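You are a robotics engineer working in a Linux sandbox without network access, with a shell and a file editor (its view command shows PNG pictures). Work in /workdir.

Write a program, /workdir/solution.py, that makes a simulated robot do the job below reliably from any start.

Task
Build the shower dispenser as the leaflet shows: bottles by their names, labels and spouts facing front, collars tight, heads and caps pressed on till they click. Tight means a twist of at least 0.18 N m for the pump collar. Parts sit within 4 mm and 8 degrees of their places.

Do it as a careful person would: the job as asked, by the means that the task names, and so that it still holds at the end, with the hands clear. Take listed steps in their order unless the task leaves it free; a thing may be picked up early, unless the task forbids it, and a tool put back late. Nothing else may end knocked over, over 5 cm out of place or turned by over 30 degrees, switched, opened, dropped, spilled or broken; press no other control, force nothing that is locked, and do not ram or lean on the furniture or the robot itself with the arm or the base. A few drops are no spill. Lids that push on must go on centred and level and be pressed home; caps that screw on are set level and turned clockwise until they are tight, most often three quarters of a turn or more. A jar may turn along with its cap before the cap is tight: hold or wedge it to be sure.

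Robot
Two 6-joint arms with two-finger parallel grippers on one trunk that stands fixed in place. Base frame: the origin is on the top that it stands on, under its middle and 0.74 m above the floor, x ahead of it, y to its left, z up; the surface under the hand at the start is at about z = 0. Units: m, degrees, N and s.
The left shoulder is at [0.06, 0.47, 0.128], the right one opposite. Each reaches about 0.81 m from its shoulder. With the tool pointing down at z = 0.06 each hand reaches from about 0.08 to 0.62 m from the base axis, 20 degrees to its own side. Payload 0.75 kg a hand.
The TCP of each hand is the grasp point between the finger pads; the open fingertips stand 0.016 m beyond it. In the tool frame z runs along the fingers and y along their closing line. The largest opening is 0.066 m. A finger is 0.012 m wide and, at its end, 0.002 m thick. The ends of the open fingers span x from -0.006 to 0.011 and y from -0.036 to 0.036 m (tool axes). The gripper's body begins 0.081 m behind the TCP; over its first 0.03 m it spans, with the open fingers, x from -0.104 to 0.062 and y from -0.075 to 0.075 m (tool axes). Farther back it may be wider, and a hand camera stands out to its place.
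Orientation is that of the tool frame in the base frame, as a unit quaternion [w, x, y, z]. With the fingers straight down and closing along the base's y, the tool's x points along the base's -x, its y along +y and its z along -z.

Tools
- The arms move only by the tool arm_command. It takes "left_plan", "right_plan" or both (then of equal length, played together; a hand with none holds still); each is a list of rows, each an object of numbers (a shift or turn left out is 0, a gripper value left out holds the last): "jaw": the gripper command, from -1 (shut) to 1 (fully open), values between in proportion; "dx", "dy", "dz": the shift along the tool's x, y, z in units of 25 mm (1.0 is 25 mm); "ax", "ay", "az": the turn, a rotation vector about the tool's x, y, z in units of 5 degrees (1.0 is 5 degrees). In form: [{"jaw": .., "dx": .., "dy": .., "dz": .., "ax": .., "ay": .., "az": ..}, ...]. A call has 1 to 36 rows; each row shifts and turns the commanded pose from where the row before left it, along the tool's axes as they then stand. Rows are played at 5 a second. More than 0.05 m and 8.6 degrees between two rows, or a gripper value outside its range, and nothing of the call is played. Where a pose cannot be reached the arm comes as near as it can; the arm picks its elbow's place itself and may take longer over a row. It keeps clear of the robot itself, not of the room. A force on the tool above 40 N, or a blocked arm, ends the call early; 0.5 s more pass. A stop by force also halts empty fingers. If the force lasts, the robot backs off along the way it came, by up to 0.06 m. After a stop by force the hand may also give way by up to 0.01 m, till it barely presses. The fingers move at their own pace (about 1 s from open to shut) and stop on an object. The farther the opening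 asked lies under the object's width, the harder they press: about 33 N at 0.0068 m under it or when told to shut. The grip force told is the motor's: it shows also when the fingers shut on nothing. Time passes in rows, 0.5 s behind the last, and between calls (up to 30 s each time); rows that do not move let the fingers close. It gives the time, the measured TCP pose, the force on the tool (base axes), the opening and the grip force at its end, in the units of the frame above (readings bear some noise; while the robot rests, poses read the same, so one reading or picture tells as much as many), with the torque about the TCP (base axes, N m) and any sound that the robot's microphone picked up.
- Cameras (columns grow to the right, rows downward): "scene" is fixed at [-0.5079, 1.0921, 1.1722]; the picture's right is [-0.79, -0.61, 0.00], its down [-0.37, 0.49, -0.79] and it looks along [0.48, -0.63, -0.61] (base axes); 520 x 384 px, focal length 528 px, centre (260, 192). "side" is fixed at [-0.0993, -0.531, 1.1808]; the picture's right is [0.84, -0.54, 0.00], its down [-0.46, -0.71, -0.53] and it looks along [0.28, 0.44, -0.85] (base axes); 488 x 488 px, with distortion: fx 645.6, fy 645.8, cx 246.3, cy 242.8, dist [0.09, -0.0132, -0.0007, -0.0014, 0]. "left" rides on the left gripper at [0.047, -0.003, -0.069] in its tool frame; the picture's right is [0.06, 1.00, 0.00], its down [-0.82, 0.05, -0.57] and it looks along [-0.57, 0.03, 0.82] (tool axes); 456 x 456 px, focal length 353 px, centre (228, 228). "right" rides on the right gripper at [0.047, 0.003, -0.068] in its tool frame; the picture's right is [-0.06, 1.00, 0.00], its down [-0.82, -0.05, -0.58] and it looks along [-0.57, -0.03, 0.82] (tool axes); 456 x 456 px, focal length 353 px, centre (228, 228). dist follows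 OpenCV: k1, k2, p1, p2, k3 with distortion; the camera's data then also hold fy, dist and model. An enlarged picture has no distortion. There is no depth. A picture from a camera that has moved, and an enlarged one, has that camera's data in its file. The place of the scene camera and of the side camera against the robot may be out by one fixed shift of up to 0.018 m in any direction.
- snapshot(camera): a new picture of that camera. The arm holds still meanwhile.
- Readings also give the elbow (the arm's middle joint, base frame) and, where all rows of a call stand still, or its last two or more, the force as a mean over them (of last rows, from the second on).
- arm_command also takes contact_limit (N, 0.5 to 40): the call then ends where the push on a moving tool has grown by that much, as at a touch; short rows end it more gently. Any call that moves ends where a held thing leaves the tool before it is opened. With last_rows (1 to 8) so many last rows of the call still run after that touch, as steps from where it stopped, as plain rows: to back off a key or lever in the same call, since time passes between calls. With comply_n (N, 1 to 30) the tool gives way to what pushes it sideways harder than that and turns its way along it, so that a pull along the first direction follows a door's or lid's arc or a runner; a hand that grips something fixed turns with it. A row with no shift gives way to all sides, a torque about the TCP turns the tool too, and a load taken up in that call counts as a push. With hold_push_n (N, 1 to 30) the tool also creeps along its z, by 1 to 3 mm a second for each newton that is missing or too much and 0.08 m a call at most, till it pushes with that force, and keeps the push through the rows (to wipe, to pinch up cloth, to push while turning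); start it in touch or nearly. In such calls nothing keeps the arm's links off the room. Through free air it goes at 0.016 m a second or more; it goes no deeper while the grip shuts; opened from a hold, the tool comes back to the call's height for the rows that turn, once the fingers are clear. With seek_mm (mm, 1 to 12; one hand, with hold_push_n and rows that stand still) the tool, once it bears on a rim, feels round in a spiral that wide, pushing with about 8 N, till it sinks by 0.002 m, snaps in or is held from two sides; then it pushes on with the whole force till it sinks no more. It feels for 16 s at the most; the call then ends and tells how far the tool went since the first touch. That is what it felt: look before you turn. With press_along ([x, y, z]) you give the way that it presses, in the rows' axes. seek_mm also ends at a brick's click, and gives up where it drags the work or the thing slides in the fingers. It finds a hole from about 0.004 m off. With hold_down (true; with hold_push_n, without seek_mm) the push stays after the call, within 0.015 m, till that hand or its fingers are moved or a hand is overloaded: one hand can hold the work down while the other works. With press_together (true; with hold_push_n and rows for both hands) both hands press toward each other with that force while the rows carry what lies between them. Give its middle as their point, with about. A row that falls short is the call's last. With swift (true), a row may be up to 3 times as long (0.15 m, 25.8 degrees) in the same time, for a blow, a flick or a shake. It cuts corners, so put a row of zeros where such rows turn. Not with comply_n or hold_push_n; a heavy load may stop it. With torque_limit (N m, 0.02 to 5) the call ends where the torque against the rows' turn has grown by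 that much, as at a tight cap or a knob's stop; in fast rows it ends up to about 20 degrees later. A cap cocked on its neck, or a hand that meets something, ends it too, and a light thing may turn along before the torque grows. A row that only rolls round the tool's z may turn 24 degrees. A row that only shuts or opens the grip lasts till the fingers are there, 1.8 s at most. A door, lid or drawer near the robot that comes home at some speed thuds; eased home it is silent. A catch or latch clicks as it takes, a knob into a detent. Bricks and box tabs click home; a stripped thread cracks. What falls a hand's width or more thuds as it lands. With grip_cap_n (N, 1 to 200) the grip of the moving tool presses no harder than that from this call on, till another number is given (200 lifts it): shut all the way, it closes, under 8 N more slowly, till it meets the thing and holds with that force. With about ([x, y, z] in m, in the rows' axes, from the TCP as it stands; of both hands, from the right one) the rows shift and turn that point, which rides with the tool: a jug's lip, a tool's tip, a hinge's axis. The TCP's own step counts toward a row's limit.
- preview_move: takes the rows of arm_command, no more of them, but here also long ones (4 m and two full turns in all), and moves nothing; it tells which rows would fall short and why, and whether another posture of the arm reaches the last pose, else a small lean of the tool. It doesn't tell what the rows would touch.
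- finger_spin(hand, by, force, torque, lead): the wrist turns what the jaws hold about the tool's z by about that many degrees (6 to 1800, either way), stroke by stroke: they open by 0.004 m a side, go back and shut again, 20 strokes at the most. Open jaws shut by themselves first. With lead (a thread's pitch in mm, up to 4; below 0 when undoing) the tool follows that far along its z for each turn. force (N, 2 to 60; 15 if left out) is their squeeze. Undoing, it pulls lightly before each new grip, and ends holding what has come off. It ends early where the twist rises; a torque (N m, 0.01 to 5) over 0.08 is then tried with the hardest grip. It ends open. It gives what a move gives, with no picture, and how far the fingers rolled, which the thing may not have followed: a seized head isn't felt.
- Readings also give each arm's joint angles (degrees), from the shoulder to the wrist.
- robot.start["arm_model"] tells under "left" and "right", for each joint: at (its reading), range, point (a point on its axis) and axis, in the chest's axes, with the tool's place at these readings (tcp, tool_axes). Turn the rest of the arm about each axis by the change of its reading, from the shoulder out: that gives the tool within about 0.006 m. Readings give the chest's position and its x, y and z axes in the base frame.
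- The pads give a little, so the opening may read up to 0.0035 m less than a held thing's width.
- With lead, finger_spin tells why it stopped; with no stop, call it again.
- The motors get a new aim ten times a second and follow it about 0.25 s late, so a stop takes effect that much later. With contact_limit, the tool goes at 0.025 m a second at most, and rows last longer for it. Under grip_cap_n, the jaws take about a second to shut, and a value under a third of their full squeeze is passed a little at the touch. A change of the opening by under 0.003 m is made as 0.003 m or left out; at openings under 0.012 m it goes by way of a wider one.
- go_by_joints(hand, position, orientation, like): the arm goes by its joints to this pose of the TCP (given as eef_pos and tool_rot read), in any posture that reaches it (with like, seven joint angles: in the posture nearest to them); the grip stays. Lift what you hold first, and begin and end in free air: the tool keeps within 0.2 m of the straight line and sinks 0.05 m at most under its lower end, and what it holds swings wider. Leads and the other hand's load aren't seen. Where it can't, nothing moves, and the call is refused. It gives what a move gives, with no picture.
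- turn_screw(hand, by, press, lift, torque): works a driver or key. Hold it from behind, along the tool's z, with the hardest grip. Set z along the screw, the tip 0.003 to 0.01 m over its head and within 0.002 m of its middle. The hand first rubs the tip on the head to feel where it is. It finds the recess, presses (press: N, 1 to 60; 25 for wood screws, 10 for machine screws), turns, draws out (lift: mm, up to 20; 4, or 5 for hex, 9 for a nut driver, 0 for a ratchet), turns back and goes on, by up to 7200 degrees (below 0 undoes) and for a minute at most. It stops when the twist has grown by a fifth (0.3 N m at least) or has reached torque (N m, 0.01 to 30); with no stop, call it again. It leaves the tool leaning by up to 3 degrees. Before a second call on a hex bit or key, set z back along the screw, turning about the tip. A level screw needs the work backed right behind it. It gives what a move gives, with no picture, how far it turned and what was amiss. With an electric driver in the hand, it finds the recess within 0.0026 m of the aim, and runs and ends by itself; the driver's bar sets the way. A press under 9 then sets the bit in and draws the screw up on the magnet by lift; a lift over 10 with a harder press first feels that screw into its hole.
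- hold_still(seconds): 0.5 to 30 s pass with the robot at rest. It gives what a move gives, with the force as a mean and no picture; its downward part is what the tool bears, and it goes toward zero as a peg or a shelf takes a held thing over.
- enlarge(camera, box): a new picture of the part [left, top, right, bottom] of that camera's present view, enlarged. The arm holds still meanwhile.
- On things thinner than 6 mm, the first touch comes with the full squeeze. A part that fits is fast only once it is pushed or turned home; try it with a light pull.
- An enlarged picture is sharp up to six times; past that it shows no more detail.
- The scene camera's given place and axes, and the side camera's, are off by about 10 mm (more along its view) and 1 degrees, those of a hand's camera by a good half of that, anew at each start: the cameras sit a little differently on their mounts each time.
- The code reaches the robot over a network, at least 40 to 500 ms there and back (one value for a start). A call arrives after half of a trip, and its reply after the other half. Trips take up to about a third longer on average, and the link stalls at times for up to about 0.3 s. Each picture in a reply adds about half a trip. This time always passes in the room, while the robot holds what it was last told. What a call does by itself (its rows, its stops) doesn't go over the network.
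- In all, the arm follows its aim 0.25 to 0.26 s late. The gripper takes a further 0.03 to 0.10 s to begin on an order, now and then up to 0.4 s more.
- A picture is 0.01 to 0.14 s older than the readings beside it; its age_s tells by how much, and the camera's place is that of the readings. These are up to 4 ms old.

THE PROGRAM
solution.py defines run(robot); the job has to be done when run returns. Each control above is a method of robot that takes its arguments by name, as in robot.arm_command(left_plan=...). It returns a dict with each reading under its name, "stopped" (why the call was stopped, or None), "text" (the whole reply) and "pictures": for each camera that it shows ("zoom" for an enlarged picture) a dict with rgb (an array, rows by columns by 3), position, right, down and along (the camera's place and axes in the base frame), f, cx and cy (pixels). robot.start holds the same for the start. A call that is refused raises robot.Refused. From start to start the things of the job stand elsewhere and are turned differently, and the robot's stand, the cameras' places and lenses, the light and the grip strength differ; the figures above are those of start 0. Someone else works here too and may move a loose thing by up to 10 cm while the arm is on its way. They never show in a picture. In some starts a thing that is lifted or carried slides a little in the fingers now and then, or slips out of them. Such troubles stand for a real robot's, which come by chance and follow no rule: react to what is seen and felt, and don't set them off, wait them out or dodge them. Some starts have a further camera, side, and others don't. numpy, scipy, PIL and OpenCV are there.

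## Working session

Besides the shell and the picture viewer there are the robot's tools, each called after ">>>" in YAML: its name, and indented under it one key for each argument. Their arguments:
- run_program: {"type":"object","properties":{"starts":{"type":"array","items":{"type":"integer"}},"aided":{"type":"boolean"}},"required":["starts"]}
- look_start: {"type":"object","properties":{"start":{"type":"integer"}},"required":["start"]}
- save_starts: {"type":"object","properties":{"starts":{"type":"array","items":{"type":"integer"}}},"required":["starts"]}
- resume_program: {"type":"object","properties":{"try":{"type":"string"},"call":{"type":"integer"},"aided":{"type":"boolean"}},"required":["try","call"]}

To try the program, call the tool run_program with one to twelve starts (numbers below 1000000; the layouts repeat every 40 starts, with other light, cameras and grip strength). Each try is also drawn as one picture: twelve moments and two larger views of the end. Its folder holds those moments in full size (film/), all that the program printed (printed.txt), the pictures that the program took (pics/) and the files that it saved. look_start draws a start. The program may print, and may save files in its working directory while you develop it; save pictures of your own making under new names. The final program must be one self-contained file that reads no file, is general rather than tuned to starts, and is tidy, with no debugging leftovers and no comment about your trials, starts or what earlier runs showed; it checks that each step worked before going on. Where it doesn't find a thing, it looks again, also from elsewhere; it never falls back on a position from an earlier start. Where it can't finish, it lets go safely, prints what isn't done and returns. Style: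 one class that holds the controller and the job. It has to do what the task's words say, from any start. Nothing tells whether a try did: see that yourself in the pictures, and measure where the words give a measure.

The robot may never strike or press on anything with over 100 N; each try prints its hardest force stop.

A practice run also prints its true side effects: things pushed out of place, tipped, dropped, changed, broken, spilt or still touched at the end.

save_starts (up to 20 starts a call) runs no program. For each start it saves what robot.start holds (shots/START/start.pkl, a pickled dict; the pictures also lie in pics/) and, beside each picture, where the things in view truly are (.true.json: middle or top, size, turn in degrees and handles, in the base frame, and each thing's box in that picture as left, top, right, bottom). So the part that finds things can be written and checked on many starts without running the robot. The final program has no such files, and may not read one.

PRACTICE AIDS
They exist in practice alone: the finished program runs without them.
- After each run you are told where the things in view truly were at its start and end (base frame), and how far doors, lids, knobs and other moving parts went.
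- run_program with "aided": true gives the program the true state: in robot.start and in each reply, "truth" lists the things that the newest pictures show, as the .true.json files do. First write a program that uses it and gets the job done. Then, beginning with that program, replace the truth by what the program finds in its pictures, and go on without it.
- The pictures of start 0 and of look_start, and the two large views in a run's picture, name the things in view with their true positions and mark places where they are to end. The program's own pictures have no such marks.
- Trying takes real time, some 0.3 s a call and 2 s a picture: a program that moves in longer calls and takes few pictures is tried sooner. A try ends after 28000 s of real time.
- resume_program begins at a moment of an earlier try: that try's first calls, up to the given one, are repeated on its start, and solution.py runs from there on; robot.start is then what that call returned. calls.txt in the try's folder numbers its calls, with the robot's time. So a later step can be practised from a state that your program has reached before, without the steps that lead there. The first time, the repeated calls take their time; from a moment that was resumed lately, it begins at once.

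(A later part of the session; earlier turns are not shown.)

```bash
cd /workdir && for d in runs/048_start*; do echo "== $(basename $d)"; grep -E "TROUBLE|SEARCH|found|BLOCKED|RELAY|LANDING|STOP|SHORT|HEARD|FAILED|CRASH|WAY|STUDY|WIGGLE|YIELD|real" $d/log.txt | grep -vE "HEARD snap|STOP.*(torque|twist)" | cut -c1-130 | head -12; done
```

```text
== 048_start59
#166    lower [-0.7  0.1 18.8] -> [ 0.2 -0.8 10.3 -0.5 -0.3 -0.1] BLOCKED
#221    lower [ 0.2 -0.1 18.9] -> [-0.5 -0.5 10.2 -0.4 -0.2  0.2] BLOCKED
#643  SEARCH base
#646  found (0.301 0.049 0.000 y-0 t0)
#665    lower [-0.5 -0.1 39. ] -> [ 0.8  1.3 16.8  0.6 -0.4 -0.1] BLOCKED
#904  SEARCH pump collar
#911  found (0.326 -0.390 -0.000 y0 t0)
#1132    lower [-0.   0.2 14.7] -> [ 0.6  0.3  8.5  0.5 -0.2 -0.2] BLOCKED
#1133    WIGGLE 1 [ 1.1  0.6  6.   0.5 -0.3 -0.1]
#1236 real 2902 cpu 154
== 048_start60
#217  TROUBLE the fingers met something over the shampoo bottle
#1156  plan right 60 -20 0.80 [ 19 -10 149  -6  59 -13] RELAY (0.140 -0.000 0.000 y-45 t0)
#1257 real 2941 cpu 136
== 048_start61
#275   STOP stopped in row 7 (left hand): the held thing left the tool; the commanded pose is now the measured one
#275  TROUBLE the lock bar slipped out of the fingers
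#277  SEARCH lock bar
#284  found (0.287 0.220 0.000 y-1 t0)
#1212 real 2574 cpu 139
== 048_start62
#259  SEARCH lock bar
#266  found (0.380 0.294 0.001 y175 t0)
#643    lower [ 0.3 -0.  39.8] -> [ 0.8  2.  12.1  0.9 -0.3  0.2] BLOCKED
#999  plan right 75 20 0.72 [  39   29   91   16   76 -140] RELAY (0.140 -0.000 0.000 y-135 t0)
#1235 real 2948 cpu 139
== 048_start63
#488  plan right 90 -40 2.66 [  55   15  100  -42   45 -107] RELAY (0.307 0.077 0.037 y0 t0)
#1188    WIGGLE 2 [ 1.1  0.   6.  -0.3 -0.4  0. ]
#1226 real 3030 cpu 133
== 048_start65
#97  SEARCH drip grid
#104  found (0.223 0.292 -0.001 y163 t0)
#223    lower [-0.3 -0.3 18.4] -> [ 0.9 -0.5 10.  -0.4 -0.3  0.4] BLOCKED
#1170 real 2768 cpu 134
== 048_start66
#205    lower [ 0.1 -0.  18.5] -> [ 0.7 -0.3 10.6 -0.2 -0.1 -0. ] BLOCKED
#1200 real 2908 cpu 133
== 048_start67
#166    lower [ 0.3  0.6 18.6] -> [ 0.5 -1.   4.6 -0.3 -0.3  0. ] BLOCKED
#865  SEARCH pump collar
#872  found (0.267 -0.348 0.000 y0 t0)
#1207 real 2618 cpu 137
== 048_start84
#288    lower [ 0.   0.4 27.9] -> [ 0.9 -0.5 19.  -0.6 -0.4 -0.1] BLOCKED
#401  plan right 165 20 1.25 [41 13 95  1 53 -5] RELAY (0.247 0.029 0.037 y-0 t0)
#544    lower [ -0.4   0.3 101.3] -> [-0.1 -1.1 95.7  0.7 -0.3  0.2] BLOCKED
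#552    lower [ -0.1   0.  100.6] -> [-0.3 -0.4 95.5  0.6 -0.2  0.2] BLOCKED
#563    lower [ -0.1  -0.1 102.7] -> [-0.3 -0.7 95.9  0.6 -0.4 -0.1] BLOCKED
#826    lower [-0.4 -1.4 39. ] -> [-0.4  1.2 31.8  0.4 -0.1  0.1] BLOCKED
#1253 real 2706 cpu 146
== 048_start98
#399    lower [ 0.1  0.2 14.1] -> [-0.4 -0.   6.5 -0.3 -0.1 -0.4] BLOCKED
#401    WIGGLE 2 [-0.5  0.9  1.9  0.  -0.   0.2]
#675    STUDY True
#1111  SEARCH base
#1114  found (0.251 0.098 0.000 y-0 t0)
#1121    STUDY True
#1222 real 2863 cpu 176
```

```bash
cd /workdir && sed -n 1,440p src/40_job.py
```

```text
# --------------------------------------------------------------------- job

THREAD_PITCH, TIGHT = 0.003, 0.19  # m per turn; N m over the twist of free running
NUDGES = np.array([(0.0015, 0), (0, 0.0015), (0.003, 0)])  # along the tool's x and y, to find a seat


class Builder:
    """Drives the arms and builds the dispenser. A step that fails raises RuntimeError."""

    def __init__(self, robot):
        self.robot = robot
        self.reading = robot.start
        self.arms = [make_arm(name, robot.start) for name in ("left", "right")]
        self.fixtures = [(MAST, np.eye(4))] + [(ARM_FOOT, at(*arm.shoulder[:2])) for arm in self.arms]
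        self.base = np.eye(4)
        self.parts, self.sounds = [], []

    # -- moving

    def send(self, arm, rows, may_stop=False, **options):
        """Play rows; tells whether they ran to their end."""
        for first in range(0, len(rows), 36):
            try:
                self.note(self.robot.arm_command(**{arm.name + "_plan": rows[first:first + 36]}, **options))
            except self.robot.Refused:
                start_afresh(arm)
                raise
            stopped = self.reading["stopped"]
            if stopped:
                arm.command = arm.q
            elif "out of reach" in self.reading["text"]:
                start_afresh(arm)
                stopped = f"the {arm.name} arm fell short of its way"
            if arm.held and (arm.opening < arm.held.kind.width - 0.005 or "left the tool" in (stopped or "")):
                part, arm.held = arm.held, None
                part.pose, part.lost = self.tool(arm) @ part.in_hand, True
                raise RuntimeError(f"the {part.kind.name} slipped out of the fingers")
            if stopped and not may_stop:
                raise RuntimeError(stopped)
            if stopped:
                return False
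        return True

    def note(self, reading):
        self.reading = reading
        if reading.get("heard"):
            self.sounds.append(str(reading["heard"]))
        for arm in self.arms:
            arm.q = backward(at(*-arm.shoulder) @ read_pose(reading, arm.name))
            arm.opening = reading[arm.name + "_gripper_width"]

    def clicked(self, since):
        """Whether something has snapped home, and not come off again, after so many sounds."""
        sounds = " ".join(self.sounds[since:])
        return max(sounds.rfind("snap"), sounds.rfind("click")) > sounds.rfind("pop")

    def tool(self, arm):
        return tool_pose(arm, arm.q)

    def follow(self, arm, way, speed=0.17, ending=REST, learn=0.7, **options):
        """Move through postures; what is missed at the end corrects the commands that follow."""
        rows, last = [], arm.q
        for q in paced([arm.q, *way], speed):
            moved = abs(q - last) > JITTER
            arm.direction = np.where(moved, np.sign(q - last), arm.direction)
            last = np.where(moved, q, last)
            command = q + arm.bias + lead(q, arm.direction)
            rows += short_rows(arm.command, command)
            arm.command = command
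        done = self.send(arm, rows + ending, **options)
        if done:
            arm.bias = (arm.bias + learn * (way[-1] - arm.q).clip(-1.5, 1.5)).clip(-4, 4)
        return done

    def glide(self, arm, pose, speed=0.06, **options):
        return self.follow(arm, straight(arm, self.tool(arm), pose), speed, SHIVER + REST, **options)

    def settle(self, arm, pose, tolerance=0.0006):
        """Come to a pose exactly; tells whether the way down to it was free."""
        bias, held_up = arm.bias, 0
        for tries in range(8):
            self.glide(arm, pose)
            off = (self.tool(arm) - pose)[:3, 3]
            held_up = held_up + off[2] if off[2] > 0.0018 else 0
            if held_up > 0.009:
                arm.bias = bias
                return False
            if norm(off * [1, 1, 0.4]) < tolerance * max(1, tries / 2):
                break
        return True

    def preview(self, arm, postures):
        """What the robot, which keeps clear of itself, says of a way through postures."""
        way = [arm.command, *postures[::-1 - len(postures) // 36][::-1]]
        return self.robot.preview_move(**{arm.name + "_plan": [row(*step) for step in zip(way, way[1:])]})["text"]

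    def cross(self, arm, q):
        """Go to a posture by the best way that the robot can follow."""
        ways = routes(arm, q, self.obstacles())
        allowed = (way for way in ways if "short" not in self.preview(arm, paced([arm.q, *way], 0.1)))
        self.follow(arm, next(allowed, ways[0]))

    def travel(self, arm, q):
        self.make_room(arm)
        arm.parked = False
        self.cross(arm, q)

    def make_room(self, arm):
        self.park(self.arms[arm is self.arms[0]])

    def park(self, arm):
        """Take an arm out of the way; it ends on a pose given outright, from which later rows count."""
        if not arm.parked:
            q = outlook(arm, 15, 0.2, 0.28)
            self.cross(arm, q)
            pose = at(*arm.shoulder) @ forward(q)
            quaternion = np.roll(Rotation.from_matrix(pose[:3, :3]).as_quat(), 1)
            self.note(self.robot.go_by_joints(hand=arm.name, position=pose[:3, 3].tolist(),
                                              orientation=quaternion.tolist()))
            arm.command, arm.bias, arm.parked = q, np.zeros(6), True

    def set_jaw(self, arm, opening, force=200):
        self.send(arm, [{"jaw": float(np.clip(2 * opening / OPEN - 1, -1, 1))}], grip_cap_n=force)

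    def nearer_arm(self, pose):
        return min(self.arms, key=lambda arm: norm(pose[:2, 3] - arm.shoulder[:2]))

    # -- looking

    def obstacles(self, *without):
        hidden_parts = [arm.held for arm in self.arms] + list(without)
        return self.fixtures + [(BASE, self.base)] + [
            (part.kind.form, part.pose) for part in self.parts
            if not part.lost and not any(part is other for other in hidden_parts)]

    def seated(self):
        return [part for part in self.parts if part.seat is not None]

    def free_seats(self, kind):
        return [self.base @ seat for seat in kind.seats if not any(part.seat is seat for part in self.parts)]

    def assembly(self):
        return joined([(BASE, np.zeros(3))]
                      + [(part.kind.form, apply(part.seat, (0, 0, part.proud))) for part in self.seated()])

    def look(self, arm):
        picture = self.robot.snapshot(camera=arm.name)["pictures"][arm.name]
        return make_view(arm, picture, arm.opening)

    def look_from(self, arm, postures):
        """Views from postures that lie high over everything."""
        views = []
        for q in postures:
            if q is not None:
                if views or not self.parts:
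                    self.follow(arm, [q])
                else:
                    self.travel(arm, q)
                views.append(self.look(arm))
        return views

    def first_sight(self, arm, views):
        """A view that shows the base plainly, if need be a new one, and the base's rough place."""
        farther = (view for inward in (75, 55, 95, 35)
                   for view in self.look_from(arm, [outlook(arm, inward, 0.4, 0.3, 10)]))
        for view in itertools.chain(views, farther):
            if (found := spot_base(place_view(view))).plain:
                return view, at(*found.pose[:2, 3])
        raise RuntimeError("the base is not to be seen")

    def survey(self, arm):
        """Views of the arm's side of the table. The arm's errors are learnt from those of the base."""
        arm.parked, arm.error = False, 0 * ERROR_SPREAD
        views = self.look_from(arm, [outlook(arm, inward, 0.17, 0.3, -8) for inward in (-12, 25, 62, 100)]
                               + [outlook(arm, inward, 0.33, 0.3) for inward in (85, 65)])
        arm.sightings = [sight_fingers(arm, views)]
        calibrate(arm, self.base)
        first, guess = self.first_sight(arm, views[:-3:-1])
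        if arm is self.arms[0]:
            self.base = guess
        close = self.look_from(arm, [
            gaze(arm, apply(guess, (-0.02, 0, DECK)), arm.side * roll, lean, distance, 0.2)
            for roll, lean, distance in ((150, 20, 0.33), (80, 10, 0.33), (0, 0, 0.31),
                                         (0, 25, 0.4), (-80, 10, 0.33), (-155, 35, 0.36))])
        for rough, batch in ((True, [first] + close), (False, views + close)):
            fits = [spot_base(view) if rough else sight_base(view, [self.base]) for view in batch]
            arm.sightings[1:] = [sighting(view.q, view, found) for view, found in zip(batch, fits) if found.plain]
            calibrate(arm, self.base)
            if arm is self.arms[0]:
                self.base = at(*-arm.error[STAND][:2]) @ self.base
            misfits = calibrate(arm, self.base)
            for view in views + close:
                place_view(view)
        if (misfits < 6).sum() < 6:
            raise RuntimeError(f"the {arm.name} arm's sightings of the base do not agree")
        views += close + self.look_from(arm, [outlook(arm, inward, 0.31, 0.3) for inward in (42, 20, -2)])
        self.park(arm)
        return views

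    def prepare(self):
        """Views of the whole table, with both arms calibrated against the base."""
        self.withdraw()
        views = [view for arm in self.arms for view in self.survey(arm)]
        shift = np.mean([arm.error[STAND] for arm in self.arms], 0) * [1, 1, 0]
        self.base = at(*-shift) @ self.base
        for arm in self.arms:
            calibrate(arm, self.base)
        return [place_view(view) for view in views]

    def scan(self):
        """Fresh views of the whole table, from other places than the survey's."""
        return [view for arm in self.arms for view in self.look_from(
            arm, [outlook(arm, inward, 0.2, 0.3) for inward in (-20, 10, 45, 80, 105)]
            + [outlook(arm, inward, 0.42, 0.28, 10) for inward in (75, 55, 35, 15)])]

    def look_around(self, arm, pose, rolls=(-70, 0, 70)):
        target = pose[:3, 3] * [1, 1, 0]
        return self.look_from(arm, [gaze(arm, target, roll, 0, 0.38, 0.22, 22) for roll in rolls])

    def take_stock(self, views):
        """Find everything on the table, the large things first."""
        self.parts, fresh = [], []
        for kind in (LEAFLET_STAND, PUMP_RACK, SHOWER_GEL, SHAMPOO, CONDITIONER, LOCK_BAR, DRIP_GRID,
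                     PUMP_COLLAR, PUMP_HEAD, LOCK_CAP):
            count = len(kind.seats) or 1
            poses = find(views, kind, self.obstacles(), count)
            if len(poses) < count:
                fresh = fresh or self.scan()
                poses += find(fresh, kind, self.obstacles() + [(kind.form, pose) for pose in poses],
                              count - len(poses))
            for pose in poses + [None] * (count - len(poses)):
                self.parts.append(make_part(kind, pose))
            if kind is PUMP_RACK:
                rack = self.parts[-1]
                self.parts += [make_part(SOAP_PUMP, None if rack.lost else rack.pose @ hole, rack, hole)
                               for hole in RACK_HOLES]
        for part in self.parts:
            if part.kind.form is BOTTLE and not part.lost:
                self.read_label(part, views)

    def read_label(self, part, views):
        """Turn a bottle's pose so that its front is the side with the label."""
        arm, views, tried = self.nearer_arm(part.pose), list(views), []
        target = apply(part.pose, (0, 0, 0.045))
        rolls = [wrap(bearing((part.pose @ side)[:, 0]) - bearing(target - arm.shoulder)) for side in SIDES]
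        while True:
            marks = label_marks(views, part.pose, self.obstacles(part))
            if marks.max() > 0.5 or (marks.max() >= 0 and (marks < -0.25).sum() == 3):
                break
            untried = [(aside, side) for aside in (0, 35, -35) for side in np.argsort(np.abs(rolls))
                       if (aside, side) not in tried and (marks[side] >= -0.25 or marks.max() < 0)]
            if not untried:
                break
            aside, side = untried[0]
            tried.append(untried[0])
            roll = np.clip(wrap(rolls[side] + aside), -160, 160)
            views += self.look_from(arm, [gaze(arm, target, roll, 0, 0.24, 0.18, 30)])
        part.pose = part.pose @ SIDES[marks.argmax()]

    def places_to_look(self, kind, last, others):
        """Views and the region to search in them: near a thing's last place, then everywhere,
        then close to what looks most like it."""
        def near(pose, reach):
            region = np.clip(pose[:2, 3] + [[-reach], [reach]], *TABLE)
            return self.look_around(self.nearer_arm(pose), pose), region

        if last is not None:
            yield near(last, 0.28)
        views = self.scan()
        yield views, TABLE
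        for pose in find(views, kind, others, 3, least=0.25):
            yield near(pose, 0.15)

    def hangs_somewhere(self, pump):
        """Whether a pump that has left the fingers hangs in its rack or in a bottle."""
        hole = pump.home.pose @ pump.hole
        for pose in sorted([hole, *self.free_seats(SOAP_PUMP)], key=lambda pose: apart(pose, pump.pose)):
            arm = self.nearer_arm(pose)
            for view in self.look_from(arm, [gaze(arm, apply(pose, (0, 0, FLANGE)), 0, 0, 0.18, 0.22)]):
                if examine(view, SOAP_PUMP, pose, self.obstacles(pump)).sure > 0.7:
                    pump.pose, pump.rack, pump.lost = pose, pump.home if pose is hole else None, False
                    return True
        return False

    def search(self, part):
        """Find a thing that is not where it was."""
        thing = part.rack or part
        if thing.kind is SOAP_PUMP and self.hangs_somewhere(thing):
            return
        pumps = [other for other in self.parts if other.rack is thing]
        others = self.obstacles(thing, *pumps)
        for views, region in self.places_to_look(thing.kind, thing.pose, others):
            if poses := views and find(views, thing.kind, others, 1, region):
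                break
        else:
            raise RuntimeError(f"the {thing.kind.name} is not to be seen")
        if pumps and thing.pose is not None and poses[0][:3, 0] @ thing.pose[:3, 0] < 0:
            poses[0] = poses[0] @ turn(2, 180)
        part.vouched = thing.pose is not None and apart(poses[0], thing.pose) < 0.004
        thing.pose, thing.lost = poses[0], False
        for pump in pumps:
            pump.pose, pump.lost = thing.pose @ pump.hole, False
        if thing.kind.form is BOTTLE:
            self.read_label(thing, views)

    def move_base(self, pose):
        self.base = at(*pose[:2, 3], 0, bearing(pose[:, 0]))
        for part in self.seated():
            part.pose = self.base @ part.seat @ at(z=part.proud)

    def beside_base(self, arm):
        """All that may hide the dispenser from an arm's camera."""
        others = [item for item in self.obstacles(*self.seated()) if item[0] is not BASE]
        return others + ([(arm.held.kind.form, self.tool(arm) @ arm.held.in_hand)] if arm.held else [])

    def sight_dispenser(self, arm, view):
        """The base's pose as a view has it, or None if the view does not show it near its place."""
        form, others = self.assembly(), self.beside_base(arm)
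        found = fit([view], form, self.base, (0.0015, 0.0015, 0.0007, 0.15, 0.15, 0.5), (8, 6, 4, 3, 3), others)
        if found.quality < 0.6:
            wider = refit(view, form, self.base, (0.006, 0.006, 0.0007, 0.15, 0.15, 3), others)
            agreed = apart(wider.pose, found.pose) < 0.003
            found = found if agreed else wider
            if found.quality < (0.38 if agreed else 0.55):
                return None
        if found.count > 150:
            self.move_base(found.pose)
        return found.pose

    def way_is_free(self, arm, shift):
        way = [motor_angles(arm, at(*shift * t) @ self.tool(arm)) for t in np.linspace(0.2, 1, 5)]
        return within_reach(way[-1]) and gaps_along(arm, way, self.obstacles()).min() > 0.008

    def track_base(self, arm, view):
        """The base's pose from over a seat; the hand moves aside if it sees too little."""
        form, others, tool = self.assembly(), self.beside_base(arm), self.tool(arm)
        shifts = [turn(2, yaw)[:2, 0] * length for length in (0, 0.035, 0.07) for yaw in range(0, 360, 45)]
        shift = max((shift for shift in shifts if not shift.any() or self.way_is_free(arm, shift)),
                    key=lambda shift: min(160, len(visible_edges(view, form, at(*-shift) @ self.base,
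                                                                 others).points)))
        if shift.any():
            self.glide(arm, at(*shift) @ tool)
            view = self.look(arm)
        return self.sight_dispenser(arm, view)

    def find_base(self, arm):
        """Look for the base from high up, after it has been moved."""
        form, found = self.assembly(), []
        for roll, lean in ((0, 10), (70, 10), (-70, 10), (0, 30)):
            q = gaze(arm, apply(self.base, (-0.02, 0, 0.04)), roll, lean, 0.38, 0.3, 18)
            for view in self.look_from(arm, [q]):
                others = self.beside_base(arm)
                starts = slide(view, form, [at(x, y) @ self.base @ turn(2, yaw) for yaw in range(-36, 37, 3)
                                            for x in (-0.08, 0, 0.08) for y in (-0.08, 0, 0.08)],
                               np.eye(3)[:2], 0.04, others)
                found += [best_fit(view, form, [], start, (0.003, 0.003, 0.0007, 0.15, 0.15, 2), others)
                          for start in starts[:4]]
            best = max(found, key=lambda match: (match.quality - 0.4) * match.count, default=None)
            if best and best.quality > 0.5 and best.count > 150:
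                return self.move_base(best.pose)
        raise RuntimeError("the base is not to be seen")

    def check_grip(self, arm, view):
        """See how the held part sits in the fingers."""
        part, tool = arm.held, self.tool(arm)
        part.in_hand = inverse(tool) @ in_fingers(view, part.kind, tool, part.in_hand).pose

    # -- handling

    def allows(self, arm, q):
        """Whether the robot would go to a posture."""
        self.make_room(arm)
        return "last pose" not in self.preview(arm, np.linspace(arm.command, q, 9)[1:])

    def has_room(self, arm, tool, gap=-SPARE):
        """Whether the arm could bring its load down to a pose of the tool and let go there."""
        low, high = (motor_angles(arm, at(z=rise) @ tool) for rise in (0, arm.held.kind.entry + 0.01))
        balls = arm_balls(arm, low, arm.opening + 0.01)
        return (within_reach(low, 2) and within_reach(high, np.array([2, 2, 10, 2, 2, 2]))
                and all(z > radius for _, _, z, radius in balls if radius)
                and clearances(self.obstacles(), [balls])[0] > gap and self.allows(arm, low))

    def landing(self, arm, poses, in_hand):
        """The first of some poses at which an arm can set down what it holds."""
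        for pose in poses:
            if self.has_room(arm, pose @ inverse(in_hand), 0.002):
                return pose
        raise RuntimeError(f"the {arm.held.kind.name} cannot be set down as it is held")

    def best_pair(self, starts, ends, limit):
        """The cheapest pair of holds that the robot allows, if it costs less than limit."""
        for cost, *pair in pairs(starts, ends):
            if cost >= limit:
                break
            for hold in pair:
                if hold.allowed is None:
                    hold.allowed = self.allows(hold.arm, hold.q)
            if all(hold.allowed for hold in pair):
                return cost, pair
        return np.inf, None

    def plan(self, part, goal):
        """A hold to take a part by, how it is turned when set down, and where: at goal or on the way."""
        kind, others = part.kind, self.obstacles(part)
        here = holds(self.arms, kind, part.pose, kind.entry + 0.03, others, kind.makeshifts)
        there = holds(self.arms, kind, goal, kind.lift, others)
        for sort, hold in here.items():
            hold.cost += 0.3 * part.tried.count(sort)
        for hold in there.values():
            if kind.form is BOTTLE or kind.clicks:
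                hold.cost += 6 * (hold.lean < -10)  # the camera would see only its top
        (least, chosen), place, detour = self.best_pair(here, there, np.inf), goal, 2 if kind.clicks else 5
        if least > detour + 1:
            stations = free_spots(self.arms, kind, others)[:40]
            if kind is SOAP_PUMP:
                stations = self.free_seats(kind)
            for station in stations:
                between = holds(self.arms, kind, station, kind.entry + 0.03, others, kind.makeshifts)
                cost, pair = self.best_pair(here, between, least - detour)
                cost += detour + self.best_pair(between, there, least - detour - cost)[0] if pair else 0
                if cost < least:
                    least, chosen, place = cost, pair, station
                if least < detour + 1.5:
                    break
        if chosen is None:
            for pose in find(self.scan(), kind, self.obstacles()):  # something else was taken for it
                part.pose, part.lost = pose, True
            raise RuntimeError(f"no arm can bring the {kind.name} to its place")
        part.tried.append(chosen[0].sort)
        return chosen[0], turn(2, chosen[1].heading - chosen[0].heading), place

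    def still_there(self, view, part, slack):
        """Whether a view shows a part about where it is thought to be; its pose is brought up to date."""
        others, before = self.obstacles(part), part.pose
        found = examine(view, part.kind, before, others, slack)
        doubtful = found.sure < 0.45 or abs(overhang(view, part.kind, found.pose, others)) > 0.005
        part.lost = doubtful and not (part.vouched and found.quality > 0.5)
        if not part.lost:
```

```bash
cd /workdir && sed -n 441,870p src/40_job.py
```

```text
            part.pose = found.pose
        return not part.lost and apart(part.pose, before) < 0.008

    def take(self, part, hold, lift=True):
        """Grip a part and lift it. Tells whether it was still where the hold was planned for."""
        arm, kind, grip = hold.arm, part.kind, hold.grip
        clear = kind.form.bounds[1, 2] - kind.tip
        self.set_jaw(arm, OPEN)
        self.travel(arm, motor_angles(arm, part.pose @ grip @ at(z=-max(0.05, clear + 0.015))))
        for slack, back in ((0.004, min(clear, 0.03) + 0.006), (0.0015, 0.006)):
            if not self.still_there(self.look(arm), part, slack):
                return False
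            if back < 0.01:
                self.set_jaw(arm, kind.width + JAW_ROOM)
            self.glide(arm, part.pose @ grip @ at(z=-back))
        near = norm((self.tool(arm) - part.pose @ grip)[:3, 3]) < 0.012
        if not (near and self.settle(arm, part.pose @ grip, 0.0008)):
            raise RuntimeError(f"the fingers met something over the {kind.name}")
        self.set_jaw(arm, kind.width - 0.01)
        view = self.look(arm)
        if not -0.004 < arm.opening - kind.width < 0.002 or (
                not part.vouched and abs(overhang(view, kind, part.pose, self.obstacles(part))) > 0.009):
            part.lost = True
            raise RuntimeError(f"the fingers did not close on the middle of the {kind.name}")
        missed = untwist(inverse(self.tool(arm)) @ part.pose @ grip) * [1, 0, 1, 0, 1, 0]
        gripped = refit(view, kind.form, self.tool(arm) @ twist(missed) @ inverse(grip),
                        (0.001, 0.001, 0.0005, 0.3, 0.3, 0.4 * kind.play), self.obstacles(part))
        part.in_hand = inverse(self.tool(arm)) @ gripped.pose
        part.rack, part.vouched, arm.held = None, False, part
        for height in (0.008, kind.entry + 0.018) if lift else ():
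            self.glide(arm, at(z=height) @ part.pose @ grip)
        return True

    def lower(self, arm, goal, top, bottom):
        """Lower the tool toward a pose in small steps; tells how high over it the tool came to rest."""
        aim = height = before = top
        while aim > bottom - 0.004 and height > bottom + 0.0003:
            aim -= 0.003 if aim - bottom < 0.035 else 0.006
            self.glide(arm, at(z=aim) @ goal, learn=0.3 * (before - height > 0.002))
            before, height = height, self.tool(arm)[2, 3] - goal[2, 3]
            if height - aim > 0.0045 and before - height < 0.0012:
                break
        return height

    def let_go(self, arm, width):
        arm.held = None
        self.follow(arm, [arm.q], learn=0)
        self.set_jaw(arm, width + 0.01)
        self.glide(arm, self.tool(arm) @ at(z=-0.055))
        self.set_jaw(arm, OPEN)

    def put_down(self, arm, pose):
        """Stand the held part on the table, or hang a pump back in its rack."""
        part, hangs = arm.held, arm.held.kind is SOAP_PUMP

        def goal():
            return pose @ inverse(part.in_hand if hangs else eased(part.in_hand))

        top = 0.008 + FLANGE * hangs
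        self.travel(arm, motor_angles(arm, at(z=top + 0.025) @ goal()))
        self.check_grip(arm, self.look(arm))
        self.glide(arm, at(z=top + 0.004) @ goal())
        if not self.settle(arm, at(z=top) @ goal(), 0.001) or self.lower(arm, goal(), top, 0) > 0.007:
            self.fixtures.append((part.kind.form, pose))
            raise RuntimeError(f"something is in the way of the {part.kind.name}")
        part.pose, part.rack = pose, part.home
        self.let_go(arm, part.kind.width)

    def aim(self, arm, seat, base):
        """The tool's pose that has the held part in its seat, from a fresh look at both."""
        part, view = arm.held, self.look(arm)
        self.check_grip(arm, view)
        if part.kind.clicks:
            mouth = detail(self.assembly(), seat[:3, 3] + [0, 0, part.kind.entry], 0.032)
            found = refit(view, mouth, base, (0.001, 0.001, 0.0003, 0, 0, 0), self.beside_base(arm))
            if found.quality > 0.5 and found.count > 12:
                base = found.pose
        return base @ seat @ inverse(part.in_hand)

    def hover(self, arm, seat):
        """Carry the held part over a seat and sight the base. Tells the base's pose and the seat,
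        turned anew if the part has swung in the fingers till the hand has no room there."""
        part, kind, searched = arm.held, arm.held.kind, False
        for _ in range(4):
            self.travel(arm, motor_angles(arm, at(z=kind.lift) @ self.base @ seat @ inverse(part.in_hand)))
            view = self.look(arm)
            self.check_grip(arm, view)
            if not self.has_room(arm, self.base @ seat @ inverse(part.in_hand)):
                turns = [turn(2, yaw) for yaw in sorted(wrap(np.arange(0, 360, kind.period)), key=abs)]
                seat = inverse(self.base) @ self.landing(arm, self.base @ seat @ turns, part.in_hand)
            elif (base := self.track_base(arm, view)) is not None:
                return base, seat
            elif searched:
                return self.base, seat
            else:
                self.find_base(arm)
                searched = True
        raise RuntimeError(f"the {kind.name} does not stay put in the fingers")

    def wiggle(self, arm, goal, bottom):
        """Rub the held part round on what holds it up, till it sinks; tells how high the tool ends."""
        height = self.tool(arm)[2, 3] - goal[2, 3]
        pressing = at(z=height - 0.005) @ goal
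        for step, radius in enumerate(np.linspace(0.001, 0.002, 8)):
            if height > bottom + 0.002:
                self.glide(arm, at(*turn(2, 100 * step)[:2, 0] * radius) @ pressing, learn=0)
                height = self.tool(arm)[2, 3] - goal[2, 3]
        return height

    def has_yielded(self, arm):
        """Whether the held part is seen to have been pushed up or round in the fingers."""
        part, tool = arm.held, self.tool(arm)
        found = in_fingers(self.look(arm), part.kind, tool, part.in_hand, self.obstacles())
        shift, swing = departure(part.kind, tool @ part.in_hand, found.pose)
        return found.quality > 0.65 and (shift > 0.005 or swing > 10)

    def insert(self, arm, seat):
        """Bring the held part down into a seat, as far as it goes without force."""
        part, kind = arm.held, arm.held.kind
        for nudge in NUDGES:
            base, seat = self.hover(arm, seat)
            goal = base @ seat @ inverse(part.in_hand)
            self.glide(arm, at(z=kind.lift) @ goal)
            for sign in (0, 1, -1):
                self.glide(arm, at(z=kind.entry + 0.014) @ goal)
                goal = at(*goal[:2, :2] @ nudge * sign) @ self.aim(arm, seat, base)
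                if not self.has_room(arm, goal):
                    break
                self.glide(arm, at(z=kind.entry + 0.009) @ goal)
                if self.settle(arm, at(z=kind.entry + 0.005) @ goal):
                    height = self.lower(arm, goal, kind.entry + 0.005, kind.rest)
                    if kind.clicks:
                        height = self.wiggle(arm, goal, kind.rest)
                    if height < kind.rest + 0.003 and not self.has_yielded(arm):
                        return
        raise RuntimeError(f"the {kind.name} does not go into its seat")

    def study(self, part):
        """Fit a small part from several sides, and tell whether it stands upright on its seat."""
        arm = self.nearer_arm(part.pose)
        views = self.look_from(arm, [gaze(arm, part.pose[:3, 3], roll, 0, 0.17, 0.24) for roll in (-70, 0, 70)])
        found = perched(views, part.kind, part.pose, self.obstacles(part))
        shift, lean = departure(part.kind, part.pose, found.pose)
        part.pose, part.lost = found.pose, found.quality < 0.5
        return not part.lost and shift < 0.006 and lean < 8

    def sits(self, arm, part):
        """Whether a part is seen where it was put; if not, its pose is corrected or it counts as lost."""
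        view, kind, socket = self.look(arm), part.kind, inverse(self.base) @ part.pose
        base = self.sight_dispenser(arm, view)
        part.pose = (self.base if base is None else base) @ socket
        others = self.obstacles(part)
        found = refit(view, kind.form, part.pose, (0.002, 0.002, 0.002, 2, 2, kind.play), others)
        off = untwist(inverse(part.pose @ at(z=kind.tip)) @ found.pose @ at(z=kind.tip))
        off[2] -= np.clip(off[2], -kind.rest, 0)
        beside = [item for item in others if item[0] is not BASE]
        part.lost = found.quality < 0.3 or abs(overhang(view, kind, found.pose, beside)) > 0.009
        amiss = part.lost or norm(off[:3]) > 0.0045 or norm(np.degrees(off[3:]) / [7, 7, max(kind.play, 6)]) > 1
        if kind.rest and (amiss or not plainly_at(found, part.pose)):
            return self.study(part)
        if amiss:
            part.pose = found.pose
        return not amiss

    def bring(self, part, seat):
        """Take a part to its seat, by way of other places if need be."""
        kind = part.kind
        for _ in range(6):
            if part.lost:
                self.search(part)
            goal = self.base @ seat
            hold, turned, place = self.plan(part, goal)
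            arm, socket = hold.arm, inverse(self.base) @ place
            if not self.take(part, hold):
                continue
            if place is not goal and kind is not SOAP_PUMP:
                self.put_down(arm, place @ turned)
                continue
            since = len(self.sounds)
            self.insert(arm, socket @ turned)
            part.pose = self.base @ socket @ at(z=kind.rest)
            self.let_go(arm, kind.width)
            part.done = kind.clicks and self.clicked(since)
            if not self.sits(arm, part) and not part.done:
                raise RuntimeError(f"the {kind.name} does not sit in its place")
            if place is goal:
                part.seat, part.proud, part.lost = seat, 0 if part.done else kind.rest, False
                return self.move_base(self.base)
        raise RuntimeError(f"the {kind.name} could not be taken")

    def set_aside(self, part):
        """Move a part that the hands could not get at once the dispenser stands beside it."""
        def handy(pose, limit):
            ways = holds(self.arms, part.kind, pose, part.kind.lift, others)
            return self.best_pair(ways, ways, limit)[1] is not None

        for _ in range(6):
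            if part.lost:
                self.search(part)
            others = self.obstacles(part) + [(kind.form, self.base @ seat)
                                             for kind in STEPS for seat in kind.seats]
            if handy(part.pose, 8):
                return
            spots = free_spots(self.arms, part.kind, others)
            hold, turned, place = self.plan(part, next((spot for spot in spots if handy(spot, 2)), spots[0]))
            if self.take(part, hold):
                self.put_down(hold.arm, place @ turned)

    # -- fastening

    def revisit(self, arm, part, viewpoint):
        """Find a seated part from the posture that viewpoint gives for its pose."""
        kind = part.kind
        self.set_jaw(arm, OPEN)
        for studied in (False, True):
            self.travel(arm, viewpoint(arm, part))
            view = self.look(arm)
            self.sight_dispenser(arm, view)
            others = self.obstacles(part)
            found = refit(view, kind.form, part.pose, (0.002, 0.002, 0.002, 1.5, 1.5, kind.play), others)
            if studied or plainly_at(found, part.pose) and contrast(view, kind, found.pose, others) > 0.3:
                break
            self.find_base(arm)
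            if not self.study(part):
                part.seat, part.done = None, False
                raise RuntimeError(f"the {kind.name} is no longer on its seat")
        part.pose = found.pose

    def push(self, arm, touch, travel, since):
        """Push straight down from a pose, harder and harder, till something has clicked and sits flat."""
        drift = np.zeros(2)
        for force in range(3, 58, 3):
            q = bearing_down(arm, motor_angles(arm, at(*-drift) @ touch), force)
            went = self.follow(arm, [q], 0.03, learn=0, may_stop=True)
            off = (self.tool(arm) - touch)[:3, 3]
            if self.clicked(since) and force >= 24 or not went or off[2] < -travel - 0.005:
                break
            drift = (drift + 0.7 * off[:2]).clip(-0.006, 0.006)

    def press(self, part):
        """Press a cap or a head home with the tips of the shut fingers."""
        arm, kind, since = self.nearer_arm(part.pose), part.kind, len(self.sounds)
        self.revisit(arm, part, over_top)
        touch = poke(arm, apply(part.pose, (0, 0, kind.form.bounds[1, 2])))
        self.set_jaw(arm, 0, 10)
        self.glide(arm, at(z=0.011) @ touch)
        self.settle(arm, at(z=0.005) @ touch)
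        self.lower(arm, touch, 0.005, 0.001)
        self.push(arm, touch, kind.rest, since)
        self.follow(arm, [arm.q], learn=0)
        self.glide(arm, at(z=0.03) @ touch)
        self.set_jaw(arm, OPEN)
        if not self.clicked(since):
            raise RuntimeError(f"the {kind.name} did not click")

    def align(self, part):
        """Turn a head that is home till its spout points to the front."""
        for _ in range(4):
            self.revisit(self.nearer_arm(part.pose), part, over_top)
            askew = bearing((inverse(self.base) @ part.pose)[:, 0])
            if abs(askew) < 5:
                return
            hold = self.plan(part, part.pose)[0]
            if self.take(part, hold, lift=False):
                askew = bearing((inverse(self.base) @ part.pose)[:, 0])
                swing = part.pose @ turn(2, -askew) @ inverse(part.pose)
                self.glide(hold.arm, swing @ self.tool(hold.arm), learn=0)
                self.let_go(hold.arm, part.kind.width)
        raise RuntimeError("the spout does not turn to the front")

    def spin(self, arm, degrees, step):
        """Turn the wrist clockwise, following the thread; tells the twist at the end."""
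        count = max(1, round(degrees / step))
        for _ in range(count):
            arm.command = backward(forward(arm.command) @ at(z=THREAD_PITCH * step / 360, yaw=step))
        rows = [{"az": step / 5, "dz": THREAD_PITCH * step / 360 / 0.025}] * count
        self.send(arm, rows, may_stop=True, **({"torque_limit": 0.07} if step > 1 else {}))
        return -self.tool(arm)[:3, 2] @ self.reading[arm.name + "_ft_torque"]

    def stroke(self, arm):
        """Turn the gripped collar as far as the wrist goes; tells whether it became tight.

        Against a twist the wrist goes in small steps. The fewer of the noisy readings show that
        twist, the higher they have to be."""
        gripped, running, felt, wary = arm.opening, [min(self.spin(arm, 2, 1), 0.1)], [], 0
        while arm.q[5] < 130 + 20 * bool(wary) and arm.opening > gripped - 0.0015 and len(felt) < 12:
            now = self.spin(arm, 2, 1) if wary else self.spin(arm, min(135 - arm.q[5], 48), 3)
            excess = now - max(np.median(running), 0.04)
            felt = felt + [excess] if wary else []
            if any(np.mean(felt[-count:]) > TIGHT + 0.15 / count for count in range(2, len(felt) + 1)):
                return True
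            wary = 5 if self.reading["stopped"] or excess > 0.08 else max(wary - 1, 0)
            running += [] if wary else [now]
        return False

    def tighten(self, part):
        """Screw a collar down, stroke by stroke, with the hand upright on its axis."""
        arm, width = self.nearer_arm(part.pose), part.kind.width
        self.revisit(arm, part, on_axis)
        self.set_jaw(arm, width + 0.009)
        for _ in range(10):
            self.follow(arm, [on_axis(arm, part, 0.02)], ending=SHIVER + REST)
            found = refit(self.look(arm), COLLAR, part.pose, (0.0015, 0.0015, 0.0015, 1, 1, 0),
                          self.obstacles(part))
            if found.quality < 0.5 or apart(found.pose, part.pose) > 0.003:
                raise RuntimeError("the collar has moved")
            part.pose = at(*apply(found.pose, (0, 0, 0.016)) - [0, 0, 0.016])
            if not self.settle(arm, tool_pose(arm, on_axis(arm, part, 0.001)), 0.0008):
                raise RuntimeError("the fingers met something over the collar")
            self.set_jaw(arm, 0)
            if abs(arm.opening - width) > 0.004:
                raise RuntimeError("the fingers did not close on the collar")
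            self.follow(arm, [bearing_down(arm, arm.q, 3)], 0.03, learn=0)
            tight = self.stroke(arm)
            part.pose = at(z=-THREAD_PITCH * (arm.q[5] - WOUND_BACK) / 360) @ part.pose
            part.proud = part.pose[2, 3] - part.seat[2, 3]
            self.follow(arm, [arm.q], learn=0)
            self.set_jaw(arm, width + 0.009)
            self.glide(arm, self.tool(arm) @ at(z=-0.045 if tight else -0.02))
            if tight and part.proud > 0.0035:
                raise RuntimeError("the collar jams before it is down")
            if tight:
                return
        raise RuntimeError("the collar does not get tight")

    # -- the job

    def free_hands(self):
        """After a mishap: back off, and stand down what is held."""
        for arm in self.arms:
            if arm.parked:
                continue
            part = arm.held
            if not part:
                self.set_jaw(arm, arm.opening + 0.008)
            height = self.tool(arm)[2, 3] + 0.04 + (part.kind.entry if part else 0)
            self.follow(arm, raised(arm, arm.q, min(height, 0.28)), 0.06, learn=0, may_stop=True)
            start_afresh(arm)
            if part:
                self.check_grip(arm, self.look(arm))
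                places, in_hand = free_spots([arm], part.kind, self.obstacles()), eased(part.in_hand)
                if part.kind is SOAP_PUMP:
                    places, in_hand = [part.home.pose @ part.hole], part.in_hand
                turns = [turn(2, yaw) for yaw in range(0, 360, part.kind.period)]
                poses = (place @ turned for place in places for turned in turns)
                self.put_down(arm, self.landing(arm, poses, in_hand))

    def attempt(self, step, *arguments):
        for tries in range(5):
            try:
                if tries or any(arm.held for arm in self.arms):
                    self.free_hands()
                return step(*arguments)
            except (RuntimeError, self.robot.Refused) as trouble:
                if tries == 4:
                    raise RuntimeError(trouble) from trouble
                print("Trying again:", trouble)

    def fix(self, part, seat):
        if part.seat is None:
            self.bring(part, seat)
        if part.kind is PUMP_COLLAR:
            self.tighten(part)
        elif part.kind.clicks and not part.done:
            self.press(part)
        part.done, part.proud = True, 0
        self.move_base(self.base)
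        if part.kind is PUMP_HEAD:
            self.align(part)

    def install(self, kind, seat):
        loose = [part for part in self.parts if part.kind is kind and part.seat is None]
        part = min(loose, key=lambda part: np.inf if part.lost else apart(part.pose, self.base @ seat))
        self.attempt(self.fix, part, seat)

    def check_labels(self):
        """Look at the bottles from the front, and turn any that shows no label there."""
        arm, target = self.nearer_arm(self.base), apply(self.base, (-0.023, 0, 0.06))
        roll = wrap(bearing(self.base[:, 0]) - bearing(target - arm.shoulder))
        views = self.look_from(arm, [gaze(arm, target, roll, 0, 0.25, 0.2, 24)])
        for part in self.seated():
            if part.kind.form is BOTTLE and views:
                if label_marks(views, part.pose, self.obstacles(part))[0] < -0.25:
                    self.read_label(part, views)
                if part.pose[:3, 0] @ self.base[:3, 0] < 0.7:
                    part.seat, part.done = None, False

    def steps_left(self):
        return [(kind, seat) for kind in STEPS for seat in kind.seats
                if not any(part.seat is seat and part.done for part in self.parts)]

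    def assemble(self, kinds):
        for kind, seat in self.steps_left():
            if kind in kinds:
                self.install(kind, seat)

    def build(self):
        self.attempt(self.take_stock, self.attempt(self.prepare))
        for part in self.parts:
            if part.kind in (LOCK_CAP, PUMP_COLLAR, PUMP_HEAD) and not part.lost:
                with contextlib.suppress(RuntimeError):  # it is only a precaution
                    self.attempt(self.set_aside, part)
        self.assemble([DRIP_GRID, *BOTTLES])
        self.attempt(self.check_labels)
        self.assemble(STEPS)

    def withdraw(self):
        for arm in self.arms:
            self.park(arm)

    def work(self):
        for phase in (self.build, lambda: self.attempt(self.withdraw)):
            try:
                phase()
            except Exception as trouble:
                print("Giving up:", trouble)
        left = [kind.name for kind, _ in self.steps_left()]
        print("Not fitted: " + ", ".join(left) if left else "The dispenser is built.")


def run(robot):
    Builder(robot).work()
```

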